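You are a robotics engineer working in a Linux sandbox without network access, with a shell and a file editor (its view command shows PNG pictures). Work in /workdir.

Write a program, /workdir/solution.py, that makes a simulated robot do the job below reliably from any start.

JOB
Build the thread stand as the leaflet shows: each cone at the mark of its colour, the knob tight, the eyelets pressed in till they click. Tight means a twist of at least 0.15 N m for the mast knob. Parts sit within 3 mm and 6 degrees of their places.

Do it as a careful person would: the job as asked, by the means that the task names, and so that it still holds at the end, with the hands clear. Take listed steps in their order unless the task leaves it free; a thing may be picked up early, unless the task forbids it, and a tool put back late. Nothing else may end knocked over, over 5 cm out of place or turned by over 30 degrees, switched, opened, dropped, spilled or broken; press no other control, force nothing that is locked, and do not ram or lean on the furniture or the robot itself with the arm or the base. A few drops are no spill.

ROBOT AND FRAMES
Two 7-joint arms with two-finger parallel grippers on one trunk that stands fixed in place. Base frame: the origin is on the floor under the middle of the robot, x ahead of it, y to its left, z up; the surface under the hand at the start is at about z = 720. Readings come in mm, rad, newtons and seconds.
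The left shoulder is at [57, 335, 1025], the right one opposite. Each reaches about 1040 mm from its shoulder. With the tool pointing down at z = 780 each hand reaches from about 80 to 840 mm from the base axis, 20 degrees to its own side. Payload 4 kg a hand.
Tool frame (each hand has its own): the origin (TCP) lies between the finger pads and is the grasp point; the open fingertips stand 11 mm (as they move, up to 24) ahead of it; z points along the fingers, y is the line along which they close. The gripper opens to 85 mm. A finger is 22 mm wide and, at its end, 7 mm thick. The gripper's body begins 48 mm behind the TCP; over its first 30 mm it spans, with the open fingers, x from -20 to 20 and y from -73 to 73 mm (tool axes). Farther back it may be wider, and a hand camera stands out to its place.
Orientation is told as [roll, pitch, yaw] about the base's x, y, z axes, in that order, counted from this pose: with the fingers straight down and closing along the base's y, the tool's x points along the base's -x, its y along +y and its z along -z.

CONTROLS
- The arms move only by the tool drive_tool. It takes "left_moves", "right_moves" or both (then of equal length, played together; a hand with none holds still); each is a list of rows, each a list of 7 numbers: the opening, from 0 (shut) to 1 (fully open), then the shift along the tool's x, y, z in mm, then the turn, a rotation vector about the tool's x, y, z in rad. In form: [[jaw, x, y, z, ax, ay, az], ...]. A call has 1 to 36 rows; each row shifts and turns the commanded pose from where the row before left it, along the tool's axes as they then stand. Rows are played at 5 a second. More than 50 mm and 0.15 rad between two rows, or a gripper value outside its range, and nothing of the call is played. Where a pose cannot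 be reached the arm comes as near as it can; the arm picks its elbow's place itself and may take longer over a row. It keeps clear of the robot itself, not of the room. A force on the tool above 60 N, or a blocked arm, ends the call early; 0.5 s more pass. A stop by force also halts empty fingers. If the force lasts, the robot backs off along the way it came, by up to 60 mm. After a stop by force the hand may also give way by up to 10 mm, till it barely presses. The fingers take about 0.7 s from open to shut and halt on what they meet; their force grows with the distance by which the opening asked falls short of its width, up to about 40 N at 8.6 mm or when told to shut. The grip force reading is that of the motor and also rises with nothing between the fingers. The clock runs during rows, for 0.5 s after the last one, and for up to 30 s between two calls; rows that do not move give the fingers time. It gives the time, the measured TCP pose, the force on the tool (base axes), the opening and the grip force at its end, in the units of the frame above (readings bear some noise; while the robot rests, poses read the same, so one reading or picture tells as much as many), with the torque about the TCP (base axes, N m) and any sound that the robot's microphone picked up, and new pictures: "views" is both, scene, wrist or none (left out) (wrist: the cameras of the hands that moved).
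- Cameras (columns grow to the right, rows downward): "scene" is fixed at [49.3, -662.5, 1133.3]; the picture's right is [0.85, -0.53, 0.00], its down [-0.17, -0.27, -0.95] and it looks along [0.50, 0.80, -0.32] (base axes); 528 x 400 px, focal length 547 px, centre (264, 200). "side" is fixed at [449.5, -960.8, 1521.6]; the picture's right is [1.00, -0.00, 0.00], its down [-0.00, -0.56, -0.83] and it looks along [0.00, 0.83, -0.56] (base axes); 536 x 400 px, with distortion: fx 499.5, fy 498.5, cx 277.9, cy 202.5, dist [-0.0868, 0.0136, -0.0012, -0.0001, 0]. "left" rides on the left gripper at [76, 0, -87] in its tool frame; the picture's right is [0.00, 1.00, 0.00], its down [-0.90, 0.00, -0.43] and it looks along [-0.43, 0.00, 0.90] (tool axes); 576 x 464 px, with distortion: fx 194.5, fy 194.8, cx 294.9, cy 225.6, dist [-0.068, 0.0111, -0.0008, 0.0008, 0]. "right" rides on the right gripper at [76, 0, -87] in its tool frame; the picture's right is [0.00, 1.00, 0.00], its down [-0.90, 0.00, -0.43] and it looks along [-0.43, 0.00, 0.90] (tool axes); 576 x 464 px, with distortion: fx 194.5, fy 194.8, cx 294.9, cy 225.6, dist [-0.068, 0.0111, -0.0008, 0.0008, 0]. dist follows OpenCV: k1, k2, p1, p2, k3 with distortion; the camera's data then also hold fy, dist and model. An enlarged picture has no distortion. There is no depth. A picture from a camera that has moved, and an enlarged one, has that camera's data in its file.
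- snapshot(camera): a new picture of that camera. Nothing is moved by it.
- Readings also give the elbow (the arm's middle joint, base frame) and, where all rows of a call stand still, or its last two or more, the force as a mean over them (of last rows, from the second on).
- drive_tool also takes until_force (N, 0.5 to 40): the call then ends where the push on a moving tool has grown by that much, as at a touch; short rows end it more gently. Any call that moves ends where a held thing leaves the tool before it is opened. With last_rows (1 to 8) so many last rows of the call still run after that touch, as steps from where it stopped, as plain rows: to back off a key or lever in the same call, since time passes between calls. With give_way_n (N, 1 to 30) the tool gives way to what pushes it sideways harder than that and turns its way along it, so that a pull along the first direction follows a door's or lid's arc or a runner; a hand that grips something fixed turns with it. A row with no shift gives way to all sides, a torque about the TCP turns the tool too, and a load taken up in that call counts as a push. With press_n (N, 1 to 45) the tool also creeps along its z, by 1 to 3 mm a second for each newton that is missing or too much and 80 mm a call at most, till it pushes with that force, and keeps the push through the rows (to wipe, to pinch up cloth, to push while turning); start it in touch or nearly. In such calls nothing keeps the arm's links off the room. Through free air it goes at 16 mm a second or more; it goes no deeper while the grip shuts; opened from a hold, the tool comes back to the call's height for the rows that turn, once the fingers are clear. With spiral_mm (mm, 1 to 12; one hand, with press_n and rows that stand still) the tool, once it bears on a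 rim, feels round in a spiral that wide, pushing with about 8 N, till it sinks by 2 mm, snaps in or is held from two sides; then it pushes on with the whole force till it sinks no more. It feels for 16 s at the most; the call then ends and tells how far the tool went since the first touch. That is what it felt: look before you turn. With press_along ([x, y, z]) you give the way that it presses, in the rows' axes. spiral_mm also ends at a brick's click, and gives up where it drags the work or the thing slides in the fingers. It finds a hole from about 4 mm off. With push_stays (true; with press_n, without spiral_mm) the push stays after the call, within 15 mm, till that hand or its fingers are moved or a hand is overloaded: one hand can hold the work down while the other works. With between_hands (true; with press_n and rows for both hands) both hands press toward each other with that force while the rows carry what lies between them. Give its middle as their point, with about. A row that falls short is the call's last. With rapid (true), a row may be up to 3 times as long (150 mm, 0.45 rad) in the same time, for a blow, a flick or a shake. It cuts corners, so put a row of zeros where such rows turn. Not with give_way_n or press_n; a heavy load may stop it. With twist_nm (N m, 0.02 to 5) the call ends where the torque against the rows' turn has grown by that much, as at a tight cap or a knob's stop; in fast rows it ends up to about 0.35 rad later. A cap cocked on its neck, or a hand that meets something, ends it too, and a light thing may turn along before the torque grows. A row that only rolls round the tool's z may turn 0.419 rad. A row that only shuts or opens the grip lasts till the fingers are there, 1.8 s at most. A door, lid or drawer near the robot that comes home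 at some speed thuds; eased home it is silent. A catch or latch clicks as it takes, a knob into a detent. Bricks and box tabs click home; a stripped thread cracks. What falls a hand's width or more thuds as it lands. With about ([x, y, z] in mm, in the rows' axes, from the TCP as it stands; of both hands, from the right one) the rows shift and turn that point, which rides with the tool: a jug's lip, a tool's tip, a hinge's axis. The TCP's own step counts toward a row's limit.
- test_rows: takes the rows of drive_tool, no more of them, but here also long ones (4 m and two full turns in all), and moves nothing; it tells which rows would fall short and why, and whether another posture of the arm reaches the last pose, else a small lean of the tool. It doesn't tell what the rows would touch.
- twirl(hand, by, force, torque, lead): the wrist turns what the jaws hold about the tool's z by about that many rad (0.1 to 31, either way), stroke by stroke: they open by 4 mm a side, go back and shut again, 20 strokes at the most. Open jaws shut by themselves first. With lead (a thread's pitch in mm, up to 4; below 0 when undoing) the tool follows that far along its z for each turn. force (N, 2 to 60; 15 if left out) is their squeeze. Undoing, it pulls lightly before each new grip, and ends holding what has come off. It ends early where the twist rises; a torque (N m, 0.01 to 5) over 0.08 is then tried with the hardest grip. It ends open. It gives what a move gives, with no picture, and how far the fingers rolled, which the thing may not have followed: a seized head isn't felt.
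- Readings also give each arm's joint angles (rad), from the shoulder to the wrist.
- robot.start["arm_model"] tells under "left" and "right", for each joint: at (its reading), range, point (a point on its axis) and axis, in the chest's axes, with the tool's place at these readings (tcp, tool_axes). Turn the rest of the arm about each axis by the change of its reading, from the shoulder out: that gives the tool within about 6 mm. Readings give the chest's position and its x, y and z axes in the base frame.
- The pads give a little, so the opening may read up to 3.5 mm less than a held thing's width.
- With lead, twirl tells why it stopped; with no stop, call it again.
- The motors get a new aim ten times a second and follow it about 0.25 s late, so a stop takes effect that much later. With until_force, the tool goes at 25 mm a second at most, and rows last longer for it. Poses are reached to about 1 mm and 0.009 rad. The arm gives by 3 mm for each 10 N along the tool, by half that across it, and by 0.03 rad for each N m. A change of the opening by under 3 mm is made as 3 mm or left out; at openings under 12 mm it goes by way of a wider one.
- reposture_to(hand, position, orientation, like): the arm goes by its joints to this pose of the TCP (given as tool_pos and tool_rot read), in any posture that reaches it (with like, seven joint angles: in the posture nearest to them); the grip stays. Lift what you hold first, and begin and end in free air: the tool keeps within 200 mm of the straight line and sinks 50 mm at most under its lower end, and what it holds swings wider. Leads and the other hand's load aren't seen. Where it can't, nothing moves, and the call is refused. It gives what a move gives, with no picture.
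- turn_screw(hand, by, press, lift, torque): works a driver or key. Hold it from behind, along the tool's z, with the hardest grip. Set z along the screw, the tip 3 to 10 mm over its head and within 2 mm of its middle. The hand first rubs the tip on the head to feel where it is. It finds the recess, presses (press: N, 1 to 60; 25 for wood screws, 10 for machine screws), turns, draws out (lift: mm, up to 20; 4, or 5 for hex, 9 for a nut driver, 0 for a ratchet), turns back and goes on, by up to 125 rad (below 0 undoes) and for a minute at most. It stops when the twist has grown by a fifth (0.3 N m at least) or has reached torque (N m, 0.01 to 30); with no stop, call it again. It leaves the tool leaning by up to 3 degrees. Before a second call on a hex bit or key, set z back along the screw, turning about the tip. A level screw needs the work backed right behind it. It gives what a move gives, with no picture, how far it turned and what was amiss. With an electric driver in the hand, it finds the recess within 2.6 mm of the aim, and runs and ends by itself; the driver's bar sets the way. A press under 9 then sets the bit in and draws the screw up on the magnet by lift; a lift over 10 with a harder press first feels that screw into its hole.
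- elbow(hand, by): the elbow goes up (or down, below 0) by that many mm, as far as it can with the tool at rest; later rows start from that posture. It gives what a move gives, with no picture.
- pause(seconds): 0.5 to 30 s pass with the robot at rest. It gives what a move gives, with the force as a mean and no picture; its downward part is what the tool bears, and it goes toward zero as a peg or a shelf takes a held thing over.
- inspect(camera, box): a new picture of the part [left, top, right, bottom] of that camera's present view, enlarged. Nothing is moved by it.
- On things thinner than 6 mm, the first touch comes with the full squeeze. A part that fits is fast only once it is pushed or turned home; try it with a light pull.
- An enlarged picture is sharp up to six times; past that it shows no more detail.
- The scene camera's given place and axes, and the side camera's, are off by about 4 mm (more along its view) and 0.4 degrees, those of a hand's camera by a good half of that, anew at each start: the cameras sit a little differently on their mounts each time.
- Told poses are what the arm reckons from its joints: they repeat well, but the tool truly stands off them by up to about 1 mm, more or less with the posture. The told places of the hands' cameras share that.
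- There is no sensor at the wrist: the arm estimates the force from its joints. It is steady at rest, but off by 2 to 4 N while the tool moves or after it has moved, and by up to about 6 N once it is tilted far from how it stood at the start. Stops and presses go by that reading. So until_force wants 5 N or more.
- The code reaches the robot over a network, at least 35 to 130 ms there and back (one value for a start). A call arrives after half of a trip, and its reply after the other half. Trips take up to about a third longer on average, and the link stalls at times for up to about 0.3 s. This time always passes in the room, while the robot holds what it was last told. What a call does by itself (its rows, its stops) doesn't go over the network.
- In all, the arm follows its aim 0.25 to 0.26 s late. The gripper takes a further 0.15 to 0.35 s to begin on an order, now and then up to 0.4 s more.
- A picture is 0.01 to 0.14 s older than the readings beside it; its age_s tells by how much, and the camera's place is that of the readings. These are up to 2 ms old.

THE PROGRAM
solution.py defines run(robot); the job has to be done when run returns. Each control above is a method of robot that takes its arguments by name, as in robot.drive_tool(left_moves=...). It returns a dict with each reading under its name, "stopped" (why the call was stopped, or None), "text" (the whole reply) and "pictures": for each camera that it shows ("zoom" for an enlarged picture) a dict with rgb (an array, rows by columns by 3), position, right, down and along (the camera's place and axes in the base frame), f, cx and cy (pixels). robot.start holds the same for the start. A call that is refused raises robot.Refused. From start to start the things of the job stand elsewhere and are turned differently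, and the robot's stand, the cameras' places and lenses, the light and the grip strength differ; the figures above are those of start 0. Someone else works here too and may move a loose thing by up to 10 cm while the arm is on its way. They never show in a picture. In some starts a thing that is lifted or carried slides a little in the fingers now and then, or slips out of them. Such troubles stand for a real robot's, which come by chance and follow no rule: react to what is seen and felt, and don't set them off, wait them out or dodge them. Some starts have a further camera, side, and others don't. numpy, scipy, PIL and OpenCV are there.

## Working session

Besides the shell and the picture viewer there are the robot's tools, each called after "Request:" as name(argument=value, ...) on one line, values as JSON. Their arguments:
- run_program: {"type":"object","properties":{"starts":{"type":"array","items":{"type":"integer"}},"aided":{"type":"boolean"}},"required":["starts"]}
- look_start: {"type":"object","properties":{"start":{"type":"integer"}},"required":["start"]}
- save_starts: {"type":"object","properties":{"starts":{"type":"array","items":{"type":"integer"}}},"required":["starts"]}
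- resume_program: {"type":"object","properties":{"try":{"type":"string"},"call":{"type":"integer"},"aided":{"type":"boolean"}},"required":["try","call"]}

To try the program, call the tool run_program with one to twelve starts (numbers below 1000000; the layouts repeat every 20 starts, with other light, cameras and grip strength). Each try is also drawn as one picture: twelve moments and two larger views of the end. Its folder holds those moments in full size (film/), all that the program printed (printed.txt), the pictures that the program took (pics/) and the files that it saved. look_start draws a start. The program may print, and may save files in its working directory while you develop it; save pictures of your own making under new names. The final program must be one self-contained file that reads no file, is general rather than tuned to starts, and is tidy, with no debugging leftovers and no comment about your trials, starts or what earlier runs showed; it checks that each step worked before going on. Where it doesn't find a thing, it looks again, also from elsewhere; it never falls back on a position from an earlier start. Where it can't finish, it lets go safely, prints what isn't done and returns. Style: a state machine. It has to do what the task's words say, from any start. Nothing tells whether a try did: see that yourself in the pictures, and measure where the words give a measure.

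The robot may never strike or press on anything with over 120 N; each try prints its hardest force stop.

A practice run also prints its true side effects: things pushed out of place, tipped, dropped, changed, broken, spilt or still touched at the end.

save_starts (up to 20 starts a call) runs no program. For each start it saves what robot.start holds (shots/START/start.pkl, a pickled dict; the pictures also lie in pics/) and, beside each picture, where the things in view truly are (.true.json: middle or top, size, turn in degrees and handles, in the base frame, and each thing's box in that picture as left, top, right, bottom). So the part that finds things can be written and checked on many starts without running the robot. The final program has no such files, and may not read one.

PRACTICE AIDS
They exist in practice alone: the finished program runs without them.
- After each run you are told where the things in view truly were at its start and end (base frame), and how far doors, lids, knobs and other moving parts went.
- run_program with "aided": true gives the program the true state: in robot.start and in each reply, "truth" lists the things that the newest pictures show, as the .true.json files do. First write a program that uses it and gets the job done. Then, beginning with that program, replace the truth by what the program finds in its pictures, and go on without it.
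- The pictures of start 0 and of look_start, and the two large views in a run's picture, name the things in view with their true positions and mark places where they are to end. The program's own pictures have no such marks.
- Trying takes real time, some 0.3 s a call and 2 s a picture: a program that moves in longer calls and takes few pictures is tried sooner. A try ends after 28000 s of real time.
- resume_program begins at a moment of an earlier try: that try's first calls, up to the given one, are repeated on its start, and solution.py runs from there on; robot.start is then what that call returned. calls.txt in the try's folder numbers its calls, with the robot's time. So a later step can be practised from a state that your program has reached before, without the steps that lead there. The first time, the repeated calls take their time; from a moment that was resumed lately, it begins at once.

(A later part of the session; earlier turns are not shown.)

```bash
cd /workdir; sed -n 1,420p dev/p8_job.py
```

```text
# ---------------------------------------------------------------- the job

SEEN = 0.55
PLACE_TOLERANCE = 3.0
KNOB_TWIST = 0.3
EYELET_PUSHES = (24.0, 30.0, 36.0)
MOST_TROUBLES, MOST_DETOURS = 8, 8


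class Step:
    """One part of the leaflet: its kind, the step whose part it goes on, and its seat on that part.

    entry is the height over the seat at which it first meets its host, and gap how much
    higher it is held to be lined up. thing is the part once it is there, and detours are the
    places on the table where it was put on its way.
    """

    def __init__(self, kind, host, seat, entry, gap=15.0):
        self.kind, self.host, self.seat, self.entry, self.gap = kind, host, seat, entry, gap
        self.thing, self.done = None, False
        self.troubles, self.detours, self.sought = 0, [], []

    @property
    def target(self):
        return self.host.thing.pose @ self.seat

    def may_detour(self, thing):
        return thing is not self.thing and len(self.detours) < MOST_DETOURS

    def is_new(self, place):
        return all(np.linalg.norm((place - earlier)[:2]) > 45 for earlier in self.detours)


def leaflet_steps(base, colours, guide_arm):
    footing = Step(base.kind, None, Pose(), 0)
    footing.thing = base
    on_pad = PLATE + PAD_HEIGHT
    steps = [Step(PAD, footing, Pose((0, y, PLATE)), SPINDLE_TOP - PLATE) for y in ROWS]
    steps += [Step(kind, footing, Pose((0, y, on_pad)), SPINDLE_TOP - on_pad)
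              for kind, y in zip([HOLDER] * 3 + [CONES[colour] for colour in colours], ROWS * 2)]
    lower = Step(LOWER_MAST, footing, Pose((SOCKET_X, 0, PLATE)), SOCKET_TOP - PLATE, 25)
    coupler = Step(COUPLER, lower, Pose((0, 0, 89.5)), 30.5, 35)
    upper = Step(UPPER_MAST, coupler, Pose((0, 0, 34.3)), 29.7)
    arm = Step(guide_arm, upper, Pose((0, 0, 110)), 31.5, 12)
    # Until the knob is tight, the guide arm sags on the mast.
    knob = Step(KNOB, arm, Pose((0.3, 0, 20), turn((0, deg(1.5), 0))), 11.5, 12)
    eyelets = [Step(EYELET, arm, Pose((-SOCKET_X, y, 0.8)), 9.2) for y in ROWS]
    return [*steps, lower, coupler, upper, arm, knob, *eyelets]


class Screwing:
    """The hand on the knob: its angle about the screw, between first and last, and the knob's height."""

    def __init__(self, move):
        hand = self.hand = move.hand
        self.seat = hand.pose @ hand.seen.inverse() @ move.target
        self.grasp, self.regrasp = hand.hold.inverse(), move.grasp
        self.angle = self.middle = (move.target.inverse() @ hand.held).yaw
        self.height = min(move.height, THREAD_START)
        self.first, self.last = self.limit(0.05), self.limit(-0.05)
        if self.first - self.last < 0.6:
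            raise Trouble("there is no room to turn the knob")

    def tool(self, angle):
        return self.seat @ Pose.upright(UP * max(self.height, 0), angle) @ self.grasp

    def limit(self, step):
        arm, angle = self.hand.arm, self.angle
        while True:
            tool = self.tool(angle + step)
            if arm.slack(tool) < -2 or np.sign(step) * arm.side * (arm.winding(tool) - np.pi) > deg(160):
                return angle
            angle += step

    def swing_to(self, end):
        """Opens the fingers and turns them round the knob."""
        self.hand.open_to(KNOB.width + 15)
        self.grasp = self.regrasp
        angles = np.linspace(self.angle, end, int(abs(end - self.angle) / 0.4) + 2)
        self.hand.go([self.tool(angle) for angle in angles])
        self.angle = end

    def make_room(self):
        """At the end of a stroke, opens the fingers, turns back and grips again."""
        if self.height < -2.5 * THREAD_PITCH:
            raise Trouble("the knob does not get tight")
        if self.angle - self.last < 0.07:
            self.swing_to(self.first)
            self.hand.open_to(KNOB.width - 12)
            if not -5 < self.hand.opening - KNOB.width < 4:
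                raise Trouble("the knob is not in the fingers")

    def turn_to(self, end, step, **options):
        """Turns clockwise and follows the thread down; gives the reason if it was stopped."""
        start, height, poses = self.angle, self.height, []
        for angle in np.linspace(start, end, int((start - end) / step) + 2)[1:]:
            self.height = height - (start - angle) * THREAD_PITCH / (2 * np.pi)
            poses.append(self.tool(angle))
        stopped = self.hand.follow(poses, **options)
        reached = (self.seat.inverse() @ self.hand.aim @ self.grasp.inverse()).yaw
        self.angle = (start + end) / 2 + wrap(reached - (start + end) / 2)
        self.height = height - (start - self.angle) * THREAD_PITCH / (2 * np.pi)
        return stopped


class Job:
    """The state machine. Each state is a method that does its piece of work and gives the next state."""

    def __init__(self, robot):
        readings = dict(robot.start)
        self.robot = robot
        self.hands = [Hand(robot, name, readings) for name in SIDE]
        self.scene = Scene()
        self.uncalibrated, self.overview = list(self.hands), []
        self.colours, self.steps = THREADS, []
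        self.step = self.move = self.screwing = self.missing = None
        self.troubles, self.reviews = 0, 0
        # Why the job was given up, and the states that then end it, each taking over if the one before fails.
        self.verdict, self.ways_out = None, [self.recover, self.abandon, self.report]

    @property
    def enough(self):
        """The share of a part's outline that has to show; less is asked after each trouble."""
        return SEEN - 0.02 * self.step.troubles

    def run(self):
        state = self.wake
        while state:
            try:
                state = state()
            except (Trouble, self.robot.Refused) as trouble:
                state = self.after_trouble(trouble)

    def after_trouble(self, trouble):
        tally = self.step or self
        tally.troubles += 1
        if isinstance(trouble, Dropped):
            self.move.thing.land(self.move.hand.held)
        elif self.move:
            self.move.hand.balks.append(self.move.hand.pose)
        if not self.verdict and tally.troubles <= MOST_TROUBLES:
            return self.recover
        self.verdict = self.verdict or str(trouble)
        return self.ways_out.pop(0)

    # -- getting to know the table

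    def wake(self):
        for hand in self.hands:
            here = hand.pose.p
            hand.follow([Pose.tool((*here[:2], max(here[2], 1040)), 0), Pose.tool(hand.rest.p, 0)])
            hand.unwind(hand.rest)
        return self.find_base

    def find_base(self):
        scene, views = self.scene, []
        scene.things.clear()
        for x, y in ((450, 60), (560, 120), (380, -60)):
            for hand in self.uncalibrated or self.hands:
                self.travel(hand, hand.camera_over(vec(x, hand.side * y), 1030, hand.side * deg(80)))
                views.append(hand.look())
                chart = Chart(views, (250, -350), (850, 350))
                for colours in itertools.permutations(THREADS):
                    kind = base_kind(colours)
                    for merit, pose in scene.spot(chart, kind, turns_of(kind, 0, deg(42)), tries=1):
                        if merit > FOUND:
                            self.colours, scene.base = colours, scene.add(kind, pose)
                            return self.calibrate if self.uncalibrated else self.survey
        raise Trouble("the base was not found")

    def calibrate(self):
        """Finds how one hand's camera truly sits, from four views of the base."""
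        hand, base, views, mounts = self.uncalibrated[0], self.scene.base, [], []
        for yaw, height in ((110, 980), (200, 880), (110, 850), (20, 880)):
            tool = Pose.tool(base.pose((-35, 0, height - TABLE)), hand.side * deg(yaw))
            self.travel(hand, hand.arm.within_reach(tool))
            views.append(hand.look(base.points))
            mounts.append((hand.pose.inverse() @ views[-1].told).p)
            if refit(views[-1:], base.kind, base.pose, on_table(base.kind, base.pose), 12, [])[1] < 0.3:
                raise Trouble("the base is not where it was")
        hand.lens.mount.p = (mounts[1] + mounts[3]) / 2
        pose, support = fit(views, base.kind.model, base.pose, on_table(base.kind, base.pose), 8.0, lens=hand.lens)
        if support < 0.55:
            hand.lens.error = Pose()
            raise Trouble("the views of the base do not agree")
        base.pose = pose
        self.uncalibrated.remove(hand)
        self.overview += self.look_round(hand)
        return self.calibrate if self.uncalibrated else self.survey

    def survey(self):
        """Finds the table's edges, the leaflet, the rack and the loose parts."""
        scene = self.scene
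        views, self.overview = self.overview or [v for hand in self.hands for v in self.look_round(hand)], []
        chart = self.table_chart(views)
        scene.room = Thing(ROOM, likeliest(chart.guesses(ROOM, turns_of(ROOM, 0, deg(6), deg(1)), 1), ROOM))
        scene.add(LEAFLET, likeliest(chart.guesses(LEAFLET, turns_of(LEAFLET, 0, deg(9), deg(1.5)), 1), LEAFLET))
        racks = scene.spot(chart, rack_with(RACK_PLACES), turns_of(RACK), tries=4)
        scene.rack = scene.add(RACK, likeliest(racks, RACK))
        for kind, place in RACK_PLACES:
            scene.add(kind, scene.rack.pose @ Pose(place), scene.rack)
        guide_arm = guide_arm_kind(self.colours)
        wanted = [guide_arm, *CONES.values(), PAD, PAD, PAD, HOLDER, HOLDER, HOLDER, KNOB, COUPLER]
        for again in (False, True):
            if again and wanted:
                chart = self.table_chart([v for hand in self.hands for v in self.look_round(hand, 50.0)])
            for kind in dict.fromkeys(wanted):
                for merit, pose in scene.spot(chart, kind, turns_of(kind), tries=wanted.count(kind) + 3):
                    if merit > FOUND and kind in wanted and scene.has_room(kind, pose, scene.solids()):
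                        scene.add(kind, pose)
                        wanted.remove(kind)
        if wanted:
            raise Trouble(f"the {wanted[0].name} was not found")
        self.set_bounds()
        self.steps = leaflet_steps(scene.base, self.colours, guide_arm)
        return self.choose

    def set_bounds(self):
        """The stretch of the table over which the parts lie is taken to bear nothing else."""
        across = np.concatenate([thing.points[:, 1] for thing in self.scene.things])
        for user in (self.scene, *self.hands):
            user.bounds = (across.min() - 20, across.max() + 20)

    # -- fetching one part

    def choose(self):
        """Plans the next part's way. Parts of one shape belong to one step of the leaflet and go on in any order."""
        if self.missing:
            return self.search
        waiting = [step for step in self.steps if not step.done]
        if not waiting:
            return self.review
        waiting = [step for step in waiting if step.kind.is_shaped_like(waiting[0].kind)]
        planners = (self.plan_to_seat, self.plan_to_table, self.plan_to_pinch, self.plan_to_drag)
        for planner, step in itertools.product(planners, waiting):
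            cost, move, start = min((planner(step, thing) for thing in self.parts_for(step)), key=lambda plan: plan[0])
            if move:
                self.step, self.move, move.thing.pose = step, move, start
                move.swings = step.kind.period > np.pi or start.tilt > deg(25)
                return self.approach
        step, parts = waiting[0], self.parts_for(waiting[0])
        self.step, self.move, self.missing = step, None, parts[step.troubles % len(parts)]
        raise Trouble(f"the {step.kind.name} cannot be reached")

    def parts_for(self, step):
        placed = [other.thing for other in self.steps]
        return [step.thing] if step.thing else [t for t in self.scene.things if t.kind is step.kind and t not in placed]

    def is_blocked(self, step, thing):
        """Whether another loose part is in the way to a seat."""
        placed = [thing, *(other.thing for other in self.steps)]
        solids = [solid for t in self.scene.things if t.kind.width and t not in placed for solid in t.solids()]
        return any(gap(solids, step.target.raised(height)(step.kind.skin), 2.0) < 2 for height in (0, step.entry))

    def plan_to_seat(self, step, thing):
        """The cost of the easiest move that takes a part to its seat, that move, and the part's pose at its start."""
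        kind = thing.kind
        starts = [thing.pose @ same for same in kind.symmetries if (thing.pose @ same).tilt < deg(25)]
        spins = [same for same in kind.symmetries if same.tilt < 1]
        yaws = (0, np.pi) if kind.period > np.pi else (0,)
        grasps = [grasp_from_above(kind, yaw, deg(lean)) for lean in (0, -8, 8, -16, 16, -24, 24) for yaw in yaws]
        if not starts or self.is_blocked(step, thing):
            return np.inf, None, None
        ends = [step.target @ spin for spin in spins]
        cost, hand, grasp, i, j = best_grip(self.hands, kind, grasps, starts, ends, step.entry + step.gap,
                                            self.scene.obstacles(thing), 7 if kind is KNOB else 1)
        if cost == np.inf:
            return cost, None, None
        if step.thing:
            i = int(np.argmin([start.distance(ends[j]) for start in starts]))
        move = Move(hand, thing, spins[j] @ grasp, step.seat, step.host.thing, step.entry, step.gap)
        return cost, move, starts[i] @ spins[j].inverse()

    def plan_to_table(self, step, thing):
        """Like plan_to_seat, for a move to a free place.

        A lying part is stood up or, failing that, laid where it can be stood up from. A standing
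        part is put where both hands reach it.
        """
        kind, pose, best = thing.kind, thing.pose, (np.inf, None, None)
        if not step.may_detour(thing):
            return best
        if not kind.period and 0.1 < pose.tilt < 3:
            pose = pose @ Pose.upright((0, 0, 0), np.arctan2(pose.R[2, 1], pose.R[2, 0]))
        starts = [pose @ same for same in kind.symmetries if abs((pose @ same).R[2, 1]) < 0.25]
        stands = any(start.tilt < deg(25) for start in starts)
        places = self.scene.free_places(thing, thing.middle * (1, 0, 1) if stands else thing.middle)
        solids, sides = self.scene.obstacles(thing), {round(start.R[2, 0], 1): start for start in starts}.values()
        for rest in kind.rests[:1] if stands else sorted(kind.rests, key=lambda rest: rest.tilt):
            extra = (4 + len(step.detours)) * np.degrees(rest.tilt)
            ends = self.scene.layings(thing, rest, places) if extra < best[0] else []
            if stands or rest.tilt > 0.1:
                ends = [end for end in ends if step.is_new(end(kind.middle))
                        and sum(can_take(hand, kind, rest, end, solids) for hand in self.hands) > stands]
            for side in (side for side in sides if ends and rest.tilt < side.tilt + 0.5):
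                alike = [start for start in starts if np.linalg.norm(start.R[2] - side.R[2]) < 0.15]
                grasps = grasps_between(kind, side, rest)
                cost, hand, grasp, i, j = best_grip(self.hands, kind, grasps, alike, ends, 15.0, solids)
                if cost + extra < best[0]:
                    height = fall(kind, rest, grasp)
                    move = Move(hand, thing, grasp, ends[j].raised(height), rest=rest.raised(height))
                    best = (cost + extra, move, alike[i])
        return best

    def plan_to_pinch(self, step, thing):
        """Like plan_to_seat, for lifting a part out of a tight place in whatever way the fingers get round it."""
        best, skin, solids = (np.inf, None, None), thing.pose(thing.kind.skin), self.scene.obstacles()
        rest = thing.pose.moved(-vec(*thing.middle[:2], skin[:, 2].min()))
        for level in holds_on(thing) if step.may_detour(thing) else []:
            x, y, z = level.inverse()(skin).T
            y, z = y[np.abs(x) < 14], z[np.abs(x) < 14]
            for hand, lean, depth in itertools.product(self.hands, LEANS, (0.9, 0.55) if np.ptp(y) < 62 else ()):
                tips = level @ Pose((0, (y.min() + y.max()) / 2, z.min() + min(depth * np.ptp(z), 40)))
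                tool = leaning(tips, lean, np.ptp(y))
                cost = strain(hand, tool, 60.0, np.ptp(y) + FINGER_ROOM, solids) + 3 * np.ptp(y) - 400 * depth
                if cost < best[0]:
                    move = Move(hand, thing, thing.pose.inverse() @ tool, thing.pose, rest=rest, span=np.ptp(y))
                    best = (cost, move, thing.pose)
        return best

    def plan_to_drag(self, step, thing):
        """Like plan_to_seat, for drawing a part that cannot roll into the open with the shut fingertips."""
        best, skin, solids = (np.inf, None, None), thing.pose(thing.kind.skin), self.scene.obstacles(thing)
        if thing.host or not thing.kind.period or not step.may_detour(thing):
            return best
        way = self.scene.way_out(thing)
        for level, hand, lean in itertools.product(holds_on(thing), self.hands, LEANS):
            top = skin[np.linalg.norm((skin - level.p)[:, :2], axis=1) < 14, 2].max()
            tool, worst = leaning(level.raised(top - level.p[2]) @ Pose((-8 * np.sign(lean), 0, 0)), lean, 0), 0.0
            # The hand may get only a part of the way; the next drag goes on from there.
            for k, shift in enumerate(way):
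                worst = max(worst, strain(hand, tool.moved(shift), 40.0, 0, solids))
                if worst - 15 * len(way) >= best[0]:
                    break
                if k > 1 and worst - 15 * k < best[0]:
                    grasp, end = thing.pose.inverse() @ tool, thing.pose.moved(shift)
                    best = (worst - 15 * k, Move(hand, thing, grasp, end, span=0, way=way[:k + 1]), thing.pose)
        return best

    def approach(self):
        move, scene = self.move, self.scene
        hand, thing, kind = move.hand, move.thing, move.thing.kind
        tool = thing.pose @ move.grasp
        rise = min(clear_rise(kind, thing.pose, tool) + 17, hand.arm.headroom(tool))
        hand.open_to(move.span + FINGER_ROOM if move.span else 0)
        self.travel(hand, tool.raised(rise))
        view = hand.look(thing.points, 14)
        ways, solids = on_table(kind, thing.pose), scene.solids(thing)
        pose, support = refit([view], kind, thing.pose, ways, 12, solids)
        if support < self.enough:
            pose, support = fit([view], kind.without(DULL), thing.pose, ways, 4.0, solids)
        if support < self.enough:
            raise Trouble(f"the {kind.name} is not where it was")
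        shift, thing.pose = np.linalg.norm(pose.p - thing.pose.p), pose
        self.missing = self.moved_neighbour(hand.look(), thing)
        return self.choose if self.missing or shift > 6 else self.grip if move.span else self.drag

    def moved_neighbour(self, view, thing):
        """A loose part near another that the view does not show at its place, and that was not yet sought."""
        for other in self.scene.things:
            loose = other.host is None and other.kind.width and other not in [thing, *self.step.sought]
            if loose and view.scale(other.pose.p) > 0.6 and np.linalg.norm(other.pose.p - thing.pose.p) < 220:
                solids, ways = self.scene.solids(other), on_table(other.kind, other.pose, 2.0)
                if shown(view, other.kind, other.pose, solids) > 0.7:
                    if fit([view], other.kind.model, other.pose, ways, 4.0, solids)[1] < 0.3:
                        self.step.sought.append(other)
                        return other
        return None

    def drag(self):
        move, hand = self.move, self.move.hand
        tool = move.thing.pose @ move.grasp
        way = [tool.raised(hand.seen.p[2] - tool.p[2]), tool.raised(-5)]
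        hand.follow([pose @ hand.bias.inverse() for pose in way], 2.5, until_force=7)
        hand.shift(UP * -2)
        hand.follow([hand.aim.moved(shift) for shift in move.way], 4.0, until_force=25)
        hand.rise(40.0)
        self.step.detours.append(move.thing.middle)
        self.missing = move.thing
        return self.choose

    def grip(self):
        move = self.move
        hand, thing, kind = move.hand, move.thing, move.thing.kind
        tool = thing.pose @ move.grasp
        way = [tool.raised(hand.seen.p[2] - tool.p[2]), tool.raised(3)]
        if hand.follow([pose @ hand.bias.inverse() for pose in way], 5.0, until_force=7):
            raise Trouble(f"the hand met something over the {kind.name}")
        hand.settle(tool, within=0.8)
        hand.open_to(0 if move.rough else kind.width - 12)
        hand.pause()
        if not (6 if move.rough else kind.width - 5) < hand.opening < move.span + 4:
            raise Trouble(f"the {kind.name} is not in the fingers")
        # The fingers centre and square the part; along them it stays where it was.
        off = hand.seen.inverse() @ thing.pose @ move.grasp
        hand.hold = Pose(off.p * (1, 0, 1), turn(turn_vector(off.R) * (0, 1, 0))) @ move.grasp.inverse()
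        hand.load, hand.span = thing, hand.opening
        if thing is self.step.thing:
            return self.fasten
        thing.put(hand.held)
        hand.rise(SPINDLE_TOP)
        return self.set_down if move.rough else self.carry

    def carry(self):
        move, hand = self.move, self.move.hand
        goal = move.over(move.entry + move.gap)
        if move.host and move.host.kind is UPPER_MAST:
            # From straight above, the guide arm would hide the mast.
            goal = goal.moved(vec(0, 40 * hand.side))
        self.travel(hand, goal)
        return self.line_up

    def line_up(self):
        move, hand = self.move, self.move.hand
        for _ in range(3):
            self.check_hold()
            if move.host and not self.sight(hand, move.host):
                return self.follow_base
```

```bash
cd /workdir; sed -n 420,830p dev/p8_job.py
```

```text
                return self.follow_base
            goal = move.over(move.entry + move.gap)
            if hand.seen.distance(goal) < 6:
                break
            hand.settle(goal, hand.hold.p, 2.0)
        return self.insert

    def follow_base(self):
        """The part's host is not where it was: looks whether the base has been moved."""
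        scene, host, before = self.scene, self.move.host, self.scene.base.pose
        found = scene.follow_up(self.table_chart([self.move.hand.look()]), scene.base)
        if scene.base.pose.distance(before) > 10:
            return self.carry
        self.missing = host if found and not scene.riders(host) else scene.base
        raise Trouble(f"the {host.kind.name} is not where it was")

    def insert(self):
        move, hand, kind = self.move, self.move.hand, self.move.thing.kind
        if not hand.follow([move.over(move.entry + 3) @ hand.bias.inverse()], 5.0, until_force=7):
            hand.settle(move.over(move.entry + 3), hand.hold.p, 0.4 if move.host else 1.5)
        if not move.host:
            hand.shift(UP * (-2 - move.height), 1.5, until_force=7)
            return self.let_go
        return self.lower

    def lower(self):
        """Slides the part down to its seat; where it catches on the way, it is wiggled free."""
        move, hand, kind = self.move, self.move.hand, self.move.thing.kind
        # A pad is let go just over the plate, where the palm is still clear of the spindle.
        top, end = move.height, {PAD: 1.5, KNOB: THREAD_START - 2, EYELET: 0.5}.get(kind, -3.0)
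        depths = [*np.arange(1.0, min(top - end, 9)), top - end]
        hand.follow([hand.aim.moved(-move.axis * depth) for depth in depths], 2.5, until_force=7)
        self.step.thing = move.thing
        hand.pause()
        if kind is EYELET:
            self.sight(hand, move.host)
        if move.height < max(end, 0) + 3 or (kind is KNOB and self.is_fast()):
            move.thing.put(hand.held, move.host)
            return self.fasten
        if top - move.height < 1.5:
            return self.try_again
        pressed = hand.aim.moved(-move.axis * 1.5)
        hand.follow([pressed.moved(aside) for aside in circle(1.0, 0, count=8)] + [pressed])
        hand.pause()
        hand.aim = hand.pose
        return self.lower

    def try_again(self):
        """The part stands on a rim: it is lifted and lined up anew."""
        move, self.step.thing = self.move, None
        move.hand.shift(move.axis * (move.entry + move.gap - move.height), 8.0)
        if move.misses + 1 == len(RETRIES):
            raise Trouble(f"the {move.thing.kind.name} does not go in")
        move.misses += 1
        return self.line_up

    def fasten(self):
        if self.step.kind is KNOB:
            self.screwing = Screwing(self.move)
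            return self.run_down
        return self.press if self.step.kind is EYELET else self.let_go

    def run_down(self):
        """Turns the knob by one stroke of the wrist, or till it meets the guide arm."""
        screwing = self.screwing
        screwing.make_room()
        if screwing.turn_to(screwing.last, 0.4 if screwing.height > 1.6 * THREAD_PITCH else 0.11, twist_nm=0.25):
            return self.tighten
        return self.run_down

    def tighten(self):
        """Turns the knob on in small steps till the twist on the resting hand is enough."""
        screwing, move, twists = self.screwing, self.move, []
        while len(twists) < (15 if screwing.height < THREAD_PITCH else 4) or np.mean(twists[-4:]) > 0.15:
            move.hand.pause()
            twists.append(move.hand.torque @ move.axis)
            if len(twists) >= 3 and min(twists[-3:]) >= KNOB_TWIST:
                move.thing.put(move.target, move.host)
                screwing.swing_to(screwing.middle)
                return self.let_go
            if twists[-1] < KNOB_TWIST:
                screwing.make_room()
                screwing.turn_to(screwing.angle - 0.06, 0.1)
        return self.run_down

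    def press(self):
        """Presses the eyelet home, harder each time till it is fast."""
        move, hand = self.move, self.move.hand
        rest = hand.aim.moved(-move.axis * max(move.height, 0))
        for force in EYELET_PUSHES:
            self.push(rest, force)
            hand.follow([rest], 5.0)
            if self.is_fast():
                move.thing.put(move.target, move.host)
                return self.let_go
        raise Trouble("the eyelet does not go home")

    def push(self, rest, force):
        """Goes down from a pose, as the mast and the arm give, till the held part bears a force."""
        hand, axis, depth = self.move.hand, self.move.axis, 0.0
        for _ in range(9):
            short = force - hand.force @ axis
            if short < 1.5:
                return
            depth += np.clip(0.55 * short, 2, 12)
            if hand.follow([rest.moved(-axis * depth)], 3.0):
                return
            hand.pause()

    def is_fast(self):
        """Tries the held part with a light pull: whether the guide arm comes along."""
        move, hand, arm = self.move, self.move.hand, self.move.host
        hand.pause()
        self.sight(hand, arm)
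        rest, before, seat = hand.aim, hand.seen, move.target.p
        fast = bool(hand.shift(move.axis * 6, 1.5, until_force=9))
        if not fast:
            view = hand.look(arm.points, 12)
            move.thing.pose = hand.held
            ways = leeway((0, 0, 0), (0.02, 0.02, 0.02), lever=arm.pose.p - seat)
            stayed, came = (fit([view], arm.kind.model, pose, ways, 3.0, self.scene.solids(arm))[1]
                            for pose in (arm.pose, hand.seen @ before.inverse() @ arm.pose))
            fast = came > stayed
        hand.follow([rest], 2.0)
        return fast

    def let_go(self):
        move, hand = self.move, self.move.hand
        thing, kind = move.thing, move.thing.kind
        if not move.host:
            thing.land(Pose(hand.held.p, move.target.R))
            self.step.detours.append(thing.middle)
            self.missing = thing if move.rough else self.missing
        hand.open_to(move.span + FINGER_ROOM)
        hand.rise(max(clear_rise(kind, thing.pose, hand.aim), move.entry if kind.period > np.pi else 0) + 17)
        if move.host:
            return self.check
        # A steep lean may leave the arm in a posture that does not reach the stand.
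        self.withdraw(hand)
        return self.finish if self.verdict else self.choose

    def check(self):
        """Looks whether the part stays at its place with the hand off it."""
        step, self.step.thing = self.step, None
        if not self.seated(self.move.hand, self.move.thing):
            raise Trouble(f"the {step.kind.name} is not at its place")
        step.done = True
        for hand in self.hands:
            hand.balks.clear()
        return self.choose

    def seated(self, hand, thing):
        """Looks whether a part is at the present step's place, and notes it there if so."""
        step, kind, base = self.step, thing.kind, self.scene.base
        host = step.host.thing
        if kind in (KNOB, EYELET):
            self.sight(hand, host)
        place = base.pose @ SAGGING_ARM if host.kind is UPPER_MAST else step.target
        sway = 0.5 if host is base else 3.0
        view = hand.look(place(kind.corners), 14)
        ways = leeway((sway, sway, 2), (0.01 * sway, 0.01 * sway, 0.02 if kind.period else 0))
        for height in (0, THREAD_START) if kind is KNOB else (0,):
            pose, support = refit([view], kind, place.raised(height), ways, 4 * sway, self.scene.solids(thing))
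            high = pose.p[2] - place.p[2]
            if support >= self.enough and abs(high - height) <= PLACE_TOLERANCE:
                thing.put(pose.raised(0 if kind is KNOB else -high), host)
                step.thing = thing
                return True
        return False

    # -- when something is amiss

    def recover(self):
        """Gets the hands empty and clear."""
        for hand in self.hands:
            hand.aim = hand.pose
            if hand.load and not any(hand.load is step.thing for step in self.steps):
                return self.set_down
            if hand.pose.distance(hand.rest) > 15:
                self.withdraw(hand)
        if self.verdict:
            return self.report
        if not self.steps:
            return self.find_base
        self.missing = self.missing or (self.move and self.move.thing)
        return self.choose

    def withdraw(self, hand):
        """Takes a hand to its rest; by its joints, from high up, if it cannot get there in straight lines."""
        near = [self.move.thing] if self.move else []
        hand.open_to(max([hand.opening] + [thing.kind.width for thing in near]) + FINGER_ROOM)
        hand.rise(50.0)
        try:
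            hand.go(route(hand, hand.rest, self.scene.obstacles(*near)))
        except Trouble:
            hand.rise(hand.rest.p[2] + 60 - hand.aim.p[2])
        hand.unwind(hand.rest)

    def set_down(self):
        """Plans to put the held part on a free place of the table."""
        move, scene = self.move, self.scene
        hand, thing, solids = move.hand, move.thing, scene.obstacles(move.thing)
        hand.rise(min(SPINDLE_TOP, max(move.entry + move.gap - move.height, 0)))
        thing.put(hand.held)
        places = [place for place in scene.free_places(thing, thing.middle)
                  if np.linalg.norm((place - move.target.p)[:2]) > 60]
        ends = scene.layings(thing, move.rest, places)
        costs = [strain(hand, end @ move.grasp, 40.0, move.span + FINGER_ROOM, solids) for end in ends]
        if min(costs, default=np.inf) == np.inf:
            return self.abandon
        move.seat, move.host, move.entry, move.gap, move.misses = ends[int(np.argmin(costs))], None, 0.0, 25.0, 0
        return self.carry

    def abandon(self):
        """The last resort: lowers a held part where it is till it touches, and lets go."""
        for hand in self.hands:
            if hand.load:
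                thing, hand.aim = hand.load, hand.pose
                hand.shift(UP * (TABLE - 2 - hand.held(thing.kind.corners)[:, 2].min()), 5.0, until_force=7)
                thing.put(hand.held)
                hand.open_to(hand.opening + FINGER_ROOM)
                hand.rise(thing.kind.height + 20)
        return self.recover

    def search(self):
        """Looks for a part at its seat, then round the place where it was last known, and then all over the table."""
        thing, place = self.missing, vec(*self.missing.middle[:2], TABLE)
        step = self.step = next((step for step in self.steps if step.thing is thing), self.step)
        if thing is step.thing:
            step.thing, step.done = None, False
        if thing.kind is step.kind and np.linalg.norm((step.target.p - place)[:2]) < 80:
            hand = self.nearest_hand(place)
            aside = step.target.p + vec(0, 50 * hand.side)
            if self.hover(hand, aside, aside[2] + thing.kind.height + 45) and self.seated(hand, thing):
                step.done, self.missing = thing.kind not in (KNOB, EYELET), None
                return self.choose
        views = self.look_near(place)
        if not self.find(thing, Chart(views, place - 200, place + 200, self.scene.solids(thing))):
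            views += [view for hand in self.hands for view in self.look_round(hand, 15.0 * (step.troubles % 4))]
            # A part that is not needed yet is sought again when its turn comes.
            if not self.find(thing, self.table_chart(views, self.scene.solids(thing))) and thing.kind is step.kind:
                raise Trouble(f"the {thing.kind.name} was not found")
        self.missing = None
        return self.choose

    def find(self, thing, chart):
        """Looks closely at the places where a chart may show a part; tells whether it is at one of them."""
        scene, kind = self.scene, thing.kind
        there = [anchor for anchor in (scene.base, scene.rack) if scene.follow_up(chart, anchor)]
        if thing is scene.base:
            return thing in there
        guesses, reach = self.guesses(thing, chart), np.linalg.norm(kind.corners - kind.middle, axis=1).max() + 15
        best = (0.0, None, None)
        for _ in range(4):
            if guesses and best[0] < 0.72:
                guess = guesses[0]
                views = self.look_near(guess.middle, drum((reach, -20), (reach, 60)) + guess.middle)
                best = max(best, scene.identify(views, thing, guess), key=lambda entry: entry[0])
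                guesses = [other for other in guesses if np.linalg.norm((other.middle - guess.middle)[:2]) > 20]
        if best[0] >= SEEN:
            thing.put(*best[1:])
        return best[0] >= SEEN

    def guesses(self, thing, chart):
        """Where a chart may show a part, the likeliest first: in the rack, on a spindle, or anywhere."""
        scene, kind = self.scene, thing.kind
        taken = [other.seat.p for other in scene.things if other.host is scene.rack and other is not thing]
        seats = [(scene.rack.pose @ Pose(place), scene.rack) for other, place in RACK_PLACES
                 if other is kind and all(np.linalg.norm(p - place) > 15 for p in taken)]
        seats += [(step.target, scene.base) for step in self.steps
                  if step.kind.is_shaped_like(kind) and step.host.thing is scene.base and not step.thing]
        solids = scene.solids(thing)
        found = [(fit(chart.views, kind.model, seat, on_table(kind, seat, 1.0), 4.0, solids)[1], seat, host)
                 for seat, host in seats]
        lies = list(itertools.product((0, PLATE, RACK_TOP), lies_of(kind)))
        if kind.height > 60:
            lies.append((PLATE, [tipped(kind, pose, deg(angle)) for pose in lies_of(kind)[1] for angle in (-20, 20)]))
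        for level, poses in lies:
            poses = [pose.raised(level) for pose in poses]
            found += [(merit, pose, None) for merit, pose in scene.spot(chart, kind, poses, thing, tries=3)]
        # Right under where it was last known, it may lie in a way that the chart does not show.
        found.append((0.45, thing.pose, None))
        found.sort(key=lambda entry: np.linalg.norm(entry[1].p - thing.pose.p) / 2000 - entry[0])
        return [Thing(kind, pose, host) for merit, pose, host in found if merit > 0.3]

    # -- the end

    def review(self):
        """Looks over the finished stand."""
        scene = self.scene
        self.reviews += 1
        views = self.look_near(scene.base.pose((-40, 0, 0)), np.vstack([step.thing.points for step in self.steps]))
        for step in self.steps if self.reviews < 3 else []:
            thing, solids = step.thing, scene.solids(step.thing)
            if max(shown(view, thing.kind, thing.pose, solids) for view in views) > 0.5:
                pose, support = refit(views, thing.kind, thing.pose, leeway((3, 3, 1), (0.03, 0.03, 0.03)), 12, solids)
                if support >= 0.3:
                    thing.pose = pose
                elif not scene.riders(thing):
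                    self.missing = thing
                    return self.search
        return self.finish

    def finish(self):
        for hand in self.hands:
            self.travel(hand, hand.rest)
        return self.report

    def report(self):
        undone = [step.kind.name for step in self.steps if not step.done] if self.steps else ["all parts"]
        if undone:
            print(f"Not finished, because {self.verdict}. Not in place: {', '.join(undone)}.")
        else:
            print("The thread stand is built.")

    # -- looking

    def nearest_hand(self, place):
        return min(self.hands, key=lambda hand: np.linalg.norm(hand.arm.shoulder - place))

    def hover(self, hand, place, height):
        """Brings the camera over a place, or as near to that as is clear; False if it cannot."""
        solids, body = self.scene.obstacles(), hand_shape(round(hand.opening))[1]
        for rise, yaw in itertools.product((0, 40, 80), (90, 40, 140)):
            tool = hand.camera_over(place, height + rise, hand.side * deg(yaw))
            if strain(hand, tool, 0, hand.opening, []) < np.inf and gap(solids, tool(body), CLEARANCE) >= CLEARANCE:
                self.travel(hand, tool)
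                return True
        return False

    def look_round(self, hand, aside=0.0):
        """Whole views of one hand's side of the table."""
        return [hand.look() for x, y in ((-170, 40), (-170, 260), (60, 260))
                if self.hover(hand, self.scene.base.pose.p + vec(x + aside, hand.side * (y + aside)), 960)]

    def look_near(self, place, points=None):
        """Enlarged views of the table round a place."""
        hand, middle = self.nearest_hand(place), self.scene.base.pose.p
        points = circle(160, 0, count=8) + place if points is None else points
        # The hand stays over the part of the table that was surveyed.
        place = np.clip(place, middle - (250, 290, 0), middle + (120, 290, 0))
        return [hand.look(points) for x, y in ((10, 60), (-90, 10), (-10, -70))
                if self.hover(hand, place + vec(x, hand.side * y), 960)]

    def table_chart(self, views, known=None):
        middle = self.scene.base.pose.p
        return Chart(views, middle - (380, 480, 0), middle + (380, 480, 0), known)

    def sight(self, hand, host):
        """Looks where the base, or a part of the swaying mast, is now; False if it is not there."""
        kind = host.kind
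        if hand.load:
            hand.load.pose = hand.held
        if host is self.scene.base:
            points, ways = block(118, 200, PLATE, SPINDLE_TOP, 10), on_table(kind, host.pose, 2.0)
        else:
            points = np.maximum(kind.corners, (-np.inf, -np.inf, kind.height - 60))
            lever = host.pose.p - self.scene.base.pose((SOCKET_X, 0, 80))
            ways = np.vstack([leeway((0, 0, 0), (0.02, 0.02, 0), lever=lever), leeway((1, 1, 0), (0.015, 0.015, 0.03))])
        view, solids = hand.look(host.pose(points), 12), self.scene.solids(host)
        if shown(view, kind, host.pose, solids) < 0.08:
            return True
        pose, support = refit([view], kind, host.pose, ways, 12, solids)
        if support >= self.enough:
            host.pose = pose
        return support >= self.enough

    def check_hold(self):
        """Looks how the part has shifted in the fingers: it may slide down, and swing if it hangs to one side."""
        move, hand, kind = self.move, self.move.hand, self.move.thing.kind
        view, shaded = hand.look(hand.held(kind.corners), 12), kind.without(("white", "grey"))
        closing, pivot = view.tool.R[:, 1], view.tool((0, 0, 15))
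        axes = np.column_stack([np.cross(closing, UP), closing, UP])

        def fitted(part):
            ways = leeway((0.3 * move.swings, 0.5, 3), (0.008, 0.04 * move.swings, 0.008), axes, part.p - pivot)
            return fit([view], shaded, part, ways, 4.0)

        part, support = fitted(hand.held)
        if support < 0.65:
            guesses = [(Pose(pivot, turn(closing * deg(swing))) @ hand.held.moved(-pivot)).raised(-slide)
                       for slide in range(0, 21, 2) for swing in (range(-30, 31, 4) if move.swings else [0])]
            guess = max(guesses, key=lambda pose: slide_to_match([view], shaded, pose, 0.3)[0])
            shifted, better = fitted(guess)
            if better > support + 0.15:
                part, support = shifted, better
        if support >= 0.3:
            hand.hold = view.tool.inverse() @ part
        elif move.host:
            raise Trouble(f"the {kind.name} is askew in the fingers")

    # -- moving

    def travel(self, hand, goal):
        for other in self.hands:
            if other is not hand and other.aim.distance(other.rest) > 15:
                other.go(route(other, other.rest, self.scene.obstacles()))
        hand.go(route(hand, goal, self.scene.obstacles(hand.load)))


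def likeliest(found, kind):
    if not found:
        raise Trouble(f"the {kind.name} was not found")
    return found[0][1]


def run(robot):
    Job(robot).run()
```

```bash
cd /workdir; ls runs/028_start784/pics | wc -l; ls runs/028_start784/pics | grep -v json | sed -n 1,400p | tr '\n' ' ' | cut -c1-6000; ls runs/028_start784/film; cat dev/sv.py
```

```text
442
000_left.png 000_right.png 000_scene.png 000_side.png 001_left.png 002_right.png 011_left.png 015_zoom.png 019_zoom.png 023_zoom.png 027_zoom.png 031_left.png 034_left.png 038_left.png 043_zoom.png 047_zoom.png 051_zoom.png 055_zoom.png 059_right.png 062_right.png 066_right.png 072_zoom.png 073_right.png 085_zoom.png 086_zoom.png 097_zoom.png 1002_zoom.png 1007_zoom.png 1008_zoom.png 1012_zoom.png 1013_right.png 1023_zoom.png 1024_zoom.png 1037_zoom.png 103_zoom.png 104_left.png 1050_zoom.png 1053_zoom.png 1058_zoom.png 1059_zoom.png 1062_zoom.png 1065_zoom.png 1068_zoom.png 118_zoom.png 119_zoom.png 132_zoom.png 137_zoom.png 145_zoom.png 148_zoom.png 151_zoom.png 155_zoom.png 158_zoom.png 161_zoom.png 166_zoom.png 167_left.png 178_zoom.png 179_zoom.png 194_zoom.png 200_zoom.png 201_right.png 212_zoom.png 213_zoom.png 230_zoom.png 234_zoom.png 235_right.png 246_zoom.png 247_zoom.png 264_zoom.png 270_zoom.png 271_right.png 283_zoom.png 284_zoom.png 301_zoom.png 306_zoom.png 307_left.png 318_zoom.png 319_zoom.png 334_zoom.png 338_zoom.png 339_left.png 349_zoom.png 350_zoom.png 363_zoom.png 367_zoom.png 368_left.png 379_zoom.png 380_zoom.png 390_zoom.png 396_zoom.png 397_right.png 408_zoom.png 409_zoom.png 420_zoom.png 424_zoom.png 425_right.png 436_zoom.png 437_zoom.png 449_zoom.png 453_zoom.png 454_right.png 463_zoom.png 464_zoom.png 476_zoom.png 480_zoom.png 481_right.png 496_zoom.png 499_zoom.png 502_zoom.png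 506_zoom.png 509_zoom.png 512_zoom.png 515_zoom.png 519_zoom.png 522_zoom.png 527_zoom.png 530_zoom.png 533_zoom.png 537_zoom.png 541_zoom.png 544_zoom.png 548_zoom.png 549_left.png 558_zoom.png 561_zoom.png 564_zoom.png 567_zoom.png 570_zoom.png 573_zoom.png 578_zoom.png 581_zoom.png 584_zoom.png 588_zoom.png 591_zoom.png 595_zoom.png 599_zoom.png 602_zoom.png 605_zoom.png 609_left.png 612_left.png 615_left.png 619_right.png 622_right.png 625_right.png 628_zoom.png 631_zoom.png 634_zoom.png 640_zoom.png 641_left.png 649_zoom.png 652_zoom.png 655_zoom.png 659_zoom.png 662_zoom.png 666_zoom.png 669_zoom.png 672_zoom.png 675_zoom.png 679_zoom.png 682_zoom.png 685_zoom.png 688_zoom.png 691_zoom.png 694_zoom.png 699_zoom.png 700_left.png 708_zoom.png 711_zoom.png 714_zoom.png 717_zoom.png 720_zoom.png 723_zoom.png 729_zoom.png 730_left.png 738_zoom.png 741_zoom.png 744_zoom.png 747_zoom.png 750_zoom.png 753_zoom.png 759_zoom.png 760_left.png 768_zoom.png 771_zoom.png 774_zoom.png 778_zoom.png 781_zoom.png 784_zoom.png 788_zoom.png 791_zoom.png 794_zoom.png 797_zoom.png 800_zoom.png 803_zoom.png 807_zoom.png 808_left.png 819_zoom.png 820_zoom.png 823_zoom.png 824_zoom.png 836_zoom.png 841_zoom.png 842_right.png 852_zoom.png 853_zoom.png 922_zoom.png 923_zoom.png 927_zoom.png 928_right.png 939_zoom.png 940_zoom.png 949_zoom.png 958_zoom.png 961_zoom.png 966_zoom.png 967_zoom.png 971_zoom.png 972_right.png 983_zoom.png 984_zoom.png 992_zoom.png 999_zoom.png 
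00_0s.png
01_63s.png
02_123s.png
03_186s.png
04_300s.png
05_471s.png
06_728s.png
07_954s.png
08_1250s.png
09_1461s.png
10_1842s.png
11_2253s.png
# usage: sv.py run cols scale idx...
import sys,pickle,glob,cv2,numpy as np
sys.path.insert(0,'/workdir'); from mont import mont
L=pickle.load(open(glob.glob(f'/workdir/runs/{sys.argv[1]}')[0]+'/log.pkl','rb')); out=[]
for a in sys.argv[4:]:
    e=L[int(a.rstrip('r'))]; im=np.ascontiguousarray(cv2.imdecode(np.frombuffer(e['pic']['rgb'],np.uint8),1)[:,:,::-1])
    if not a.endswith('r'):
      for f,c in zip(e['fits'][::-1],[(255,0,255),(0,255,0),(255,255,0)]):
        for u in f['px']: cv2.circle(im,tuple(np.round(u*16).astype(int)),12,c,-1,cv2.LINE_AA,4)
    cv2.putText(im,f"{a} {e['tag']} "+' '.join(f"{f['support']:.2f}" for f in e['fits'][-3:]),(3,16),0,.55,(0,255,0),1); out.append(im)
mont(out,'/tmp/m.png',int(sys.argv[2]),float(sys.argv[3]))
```

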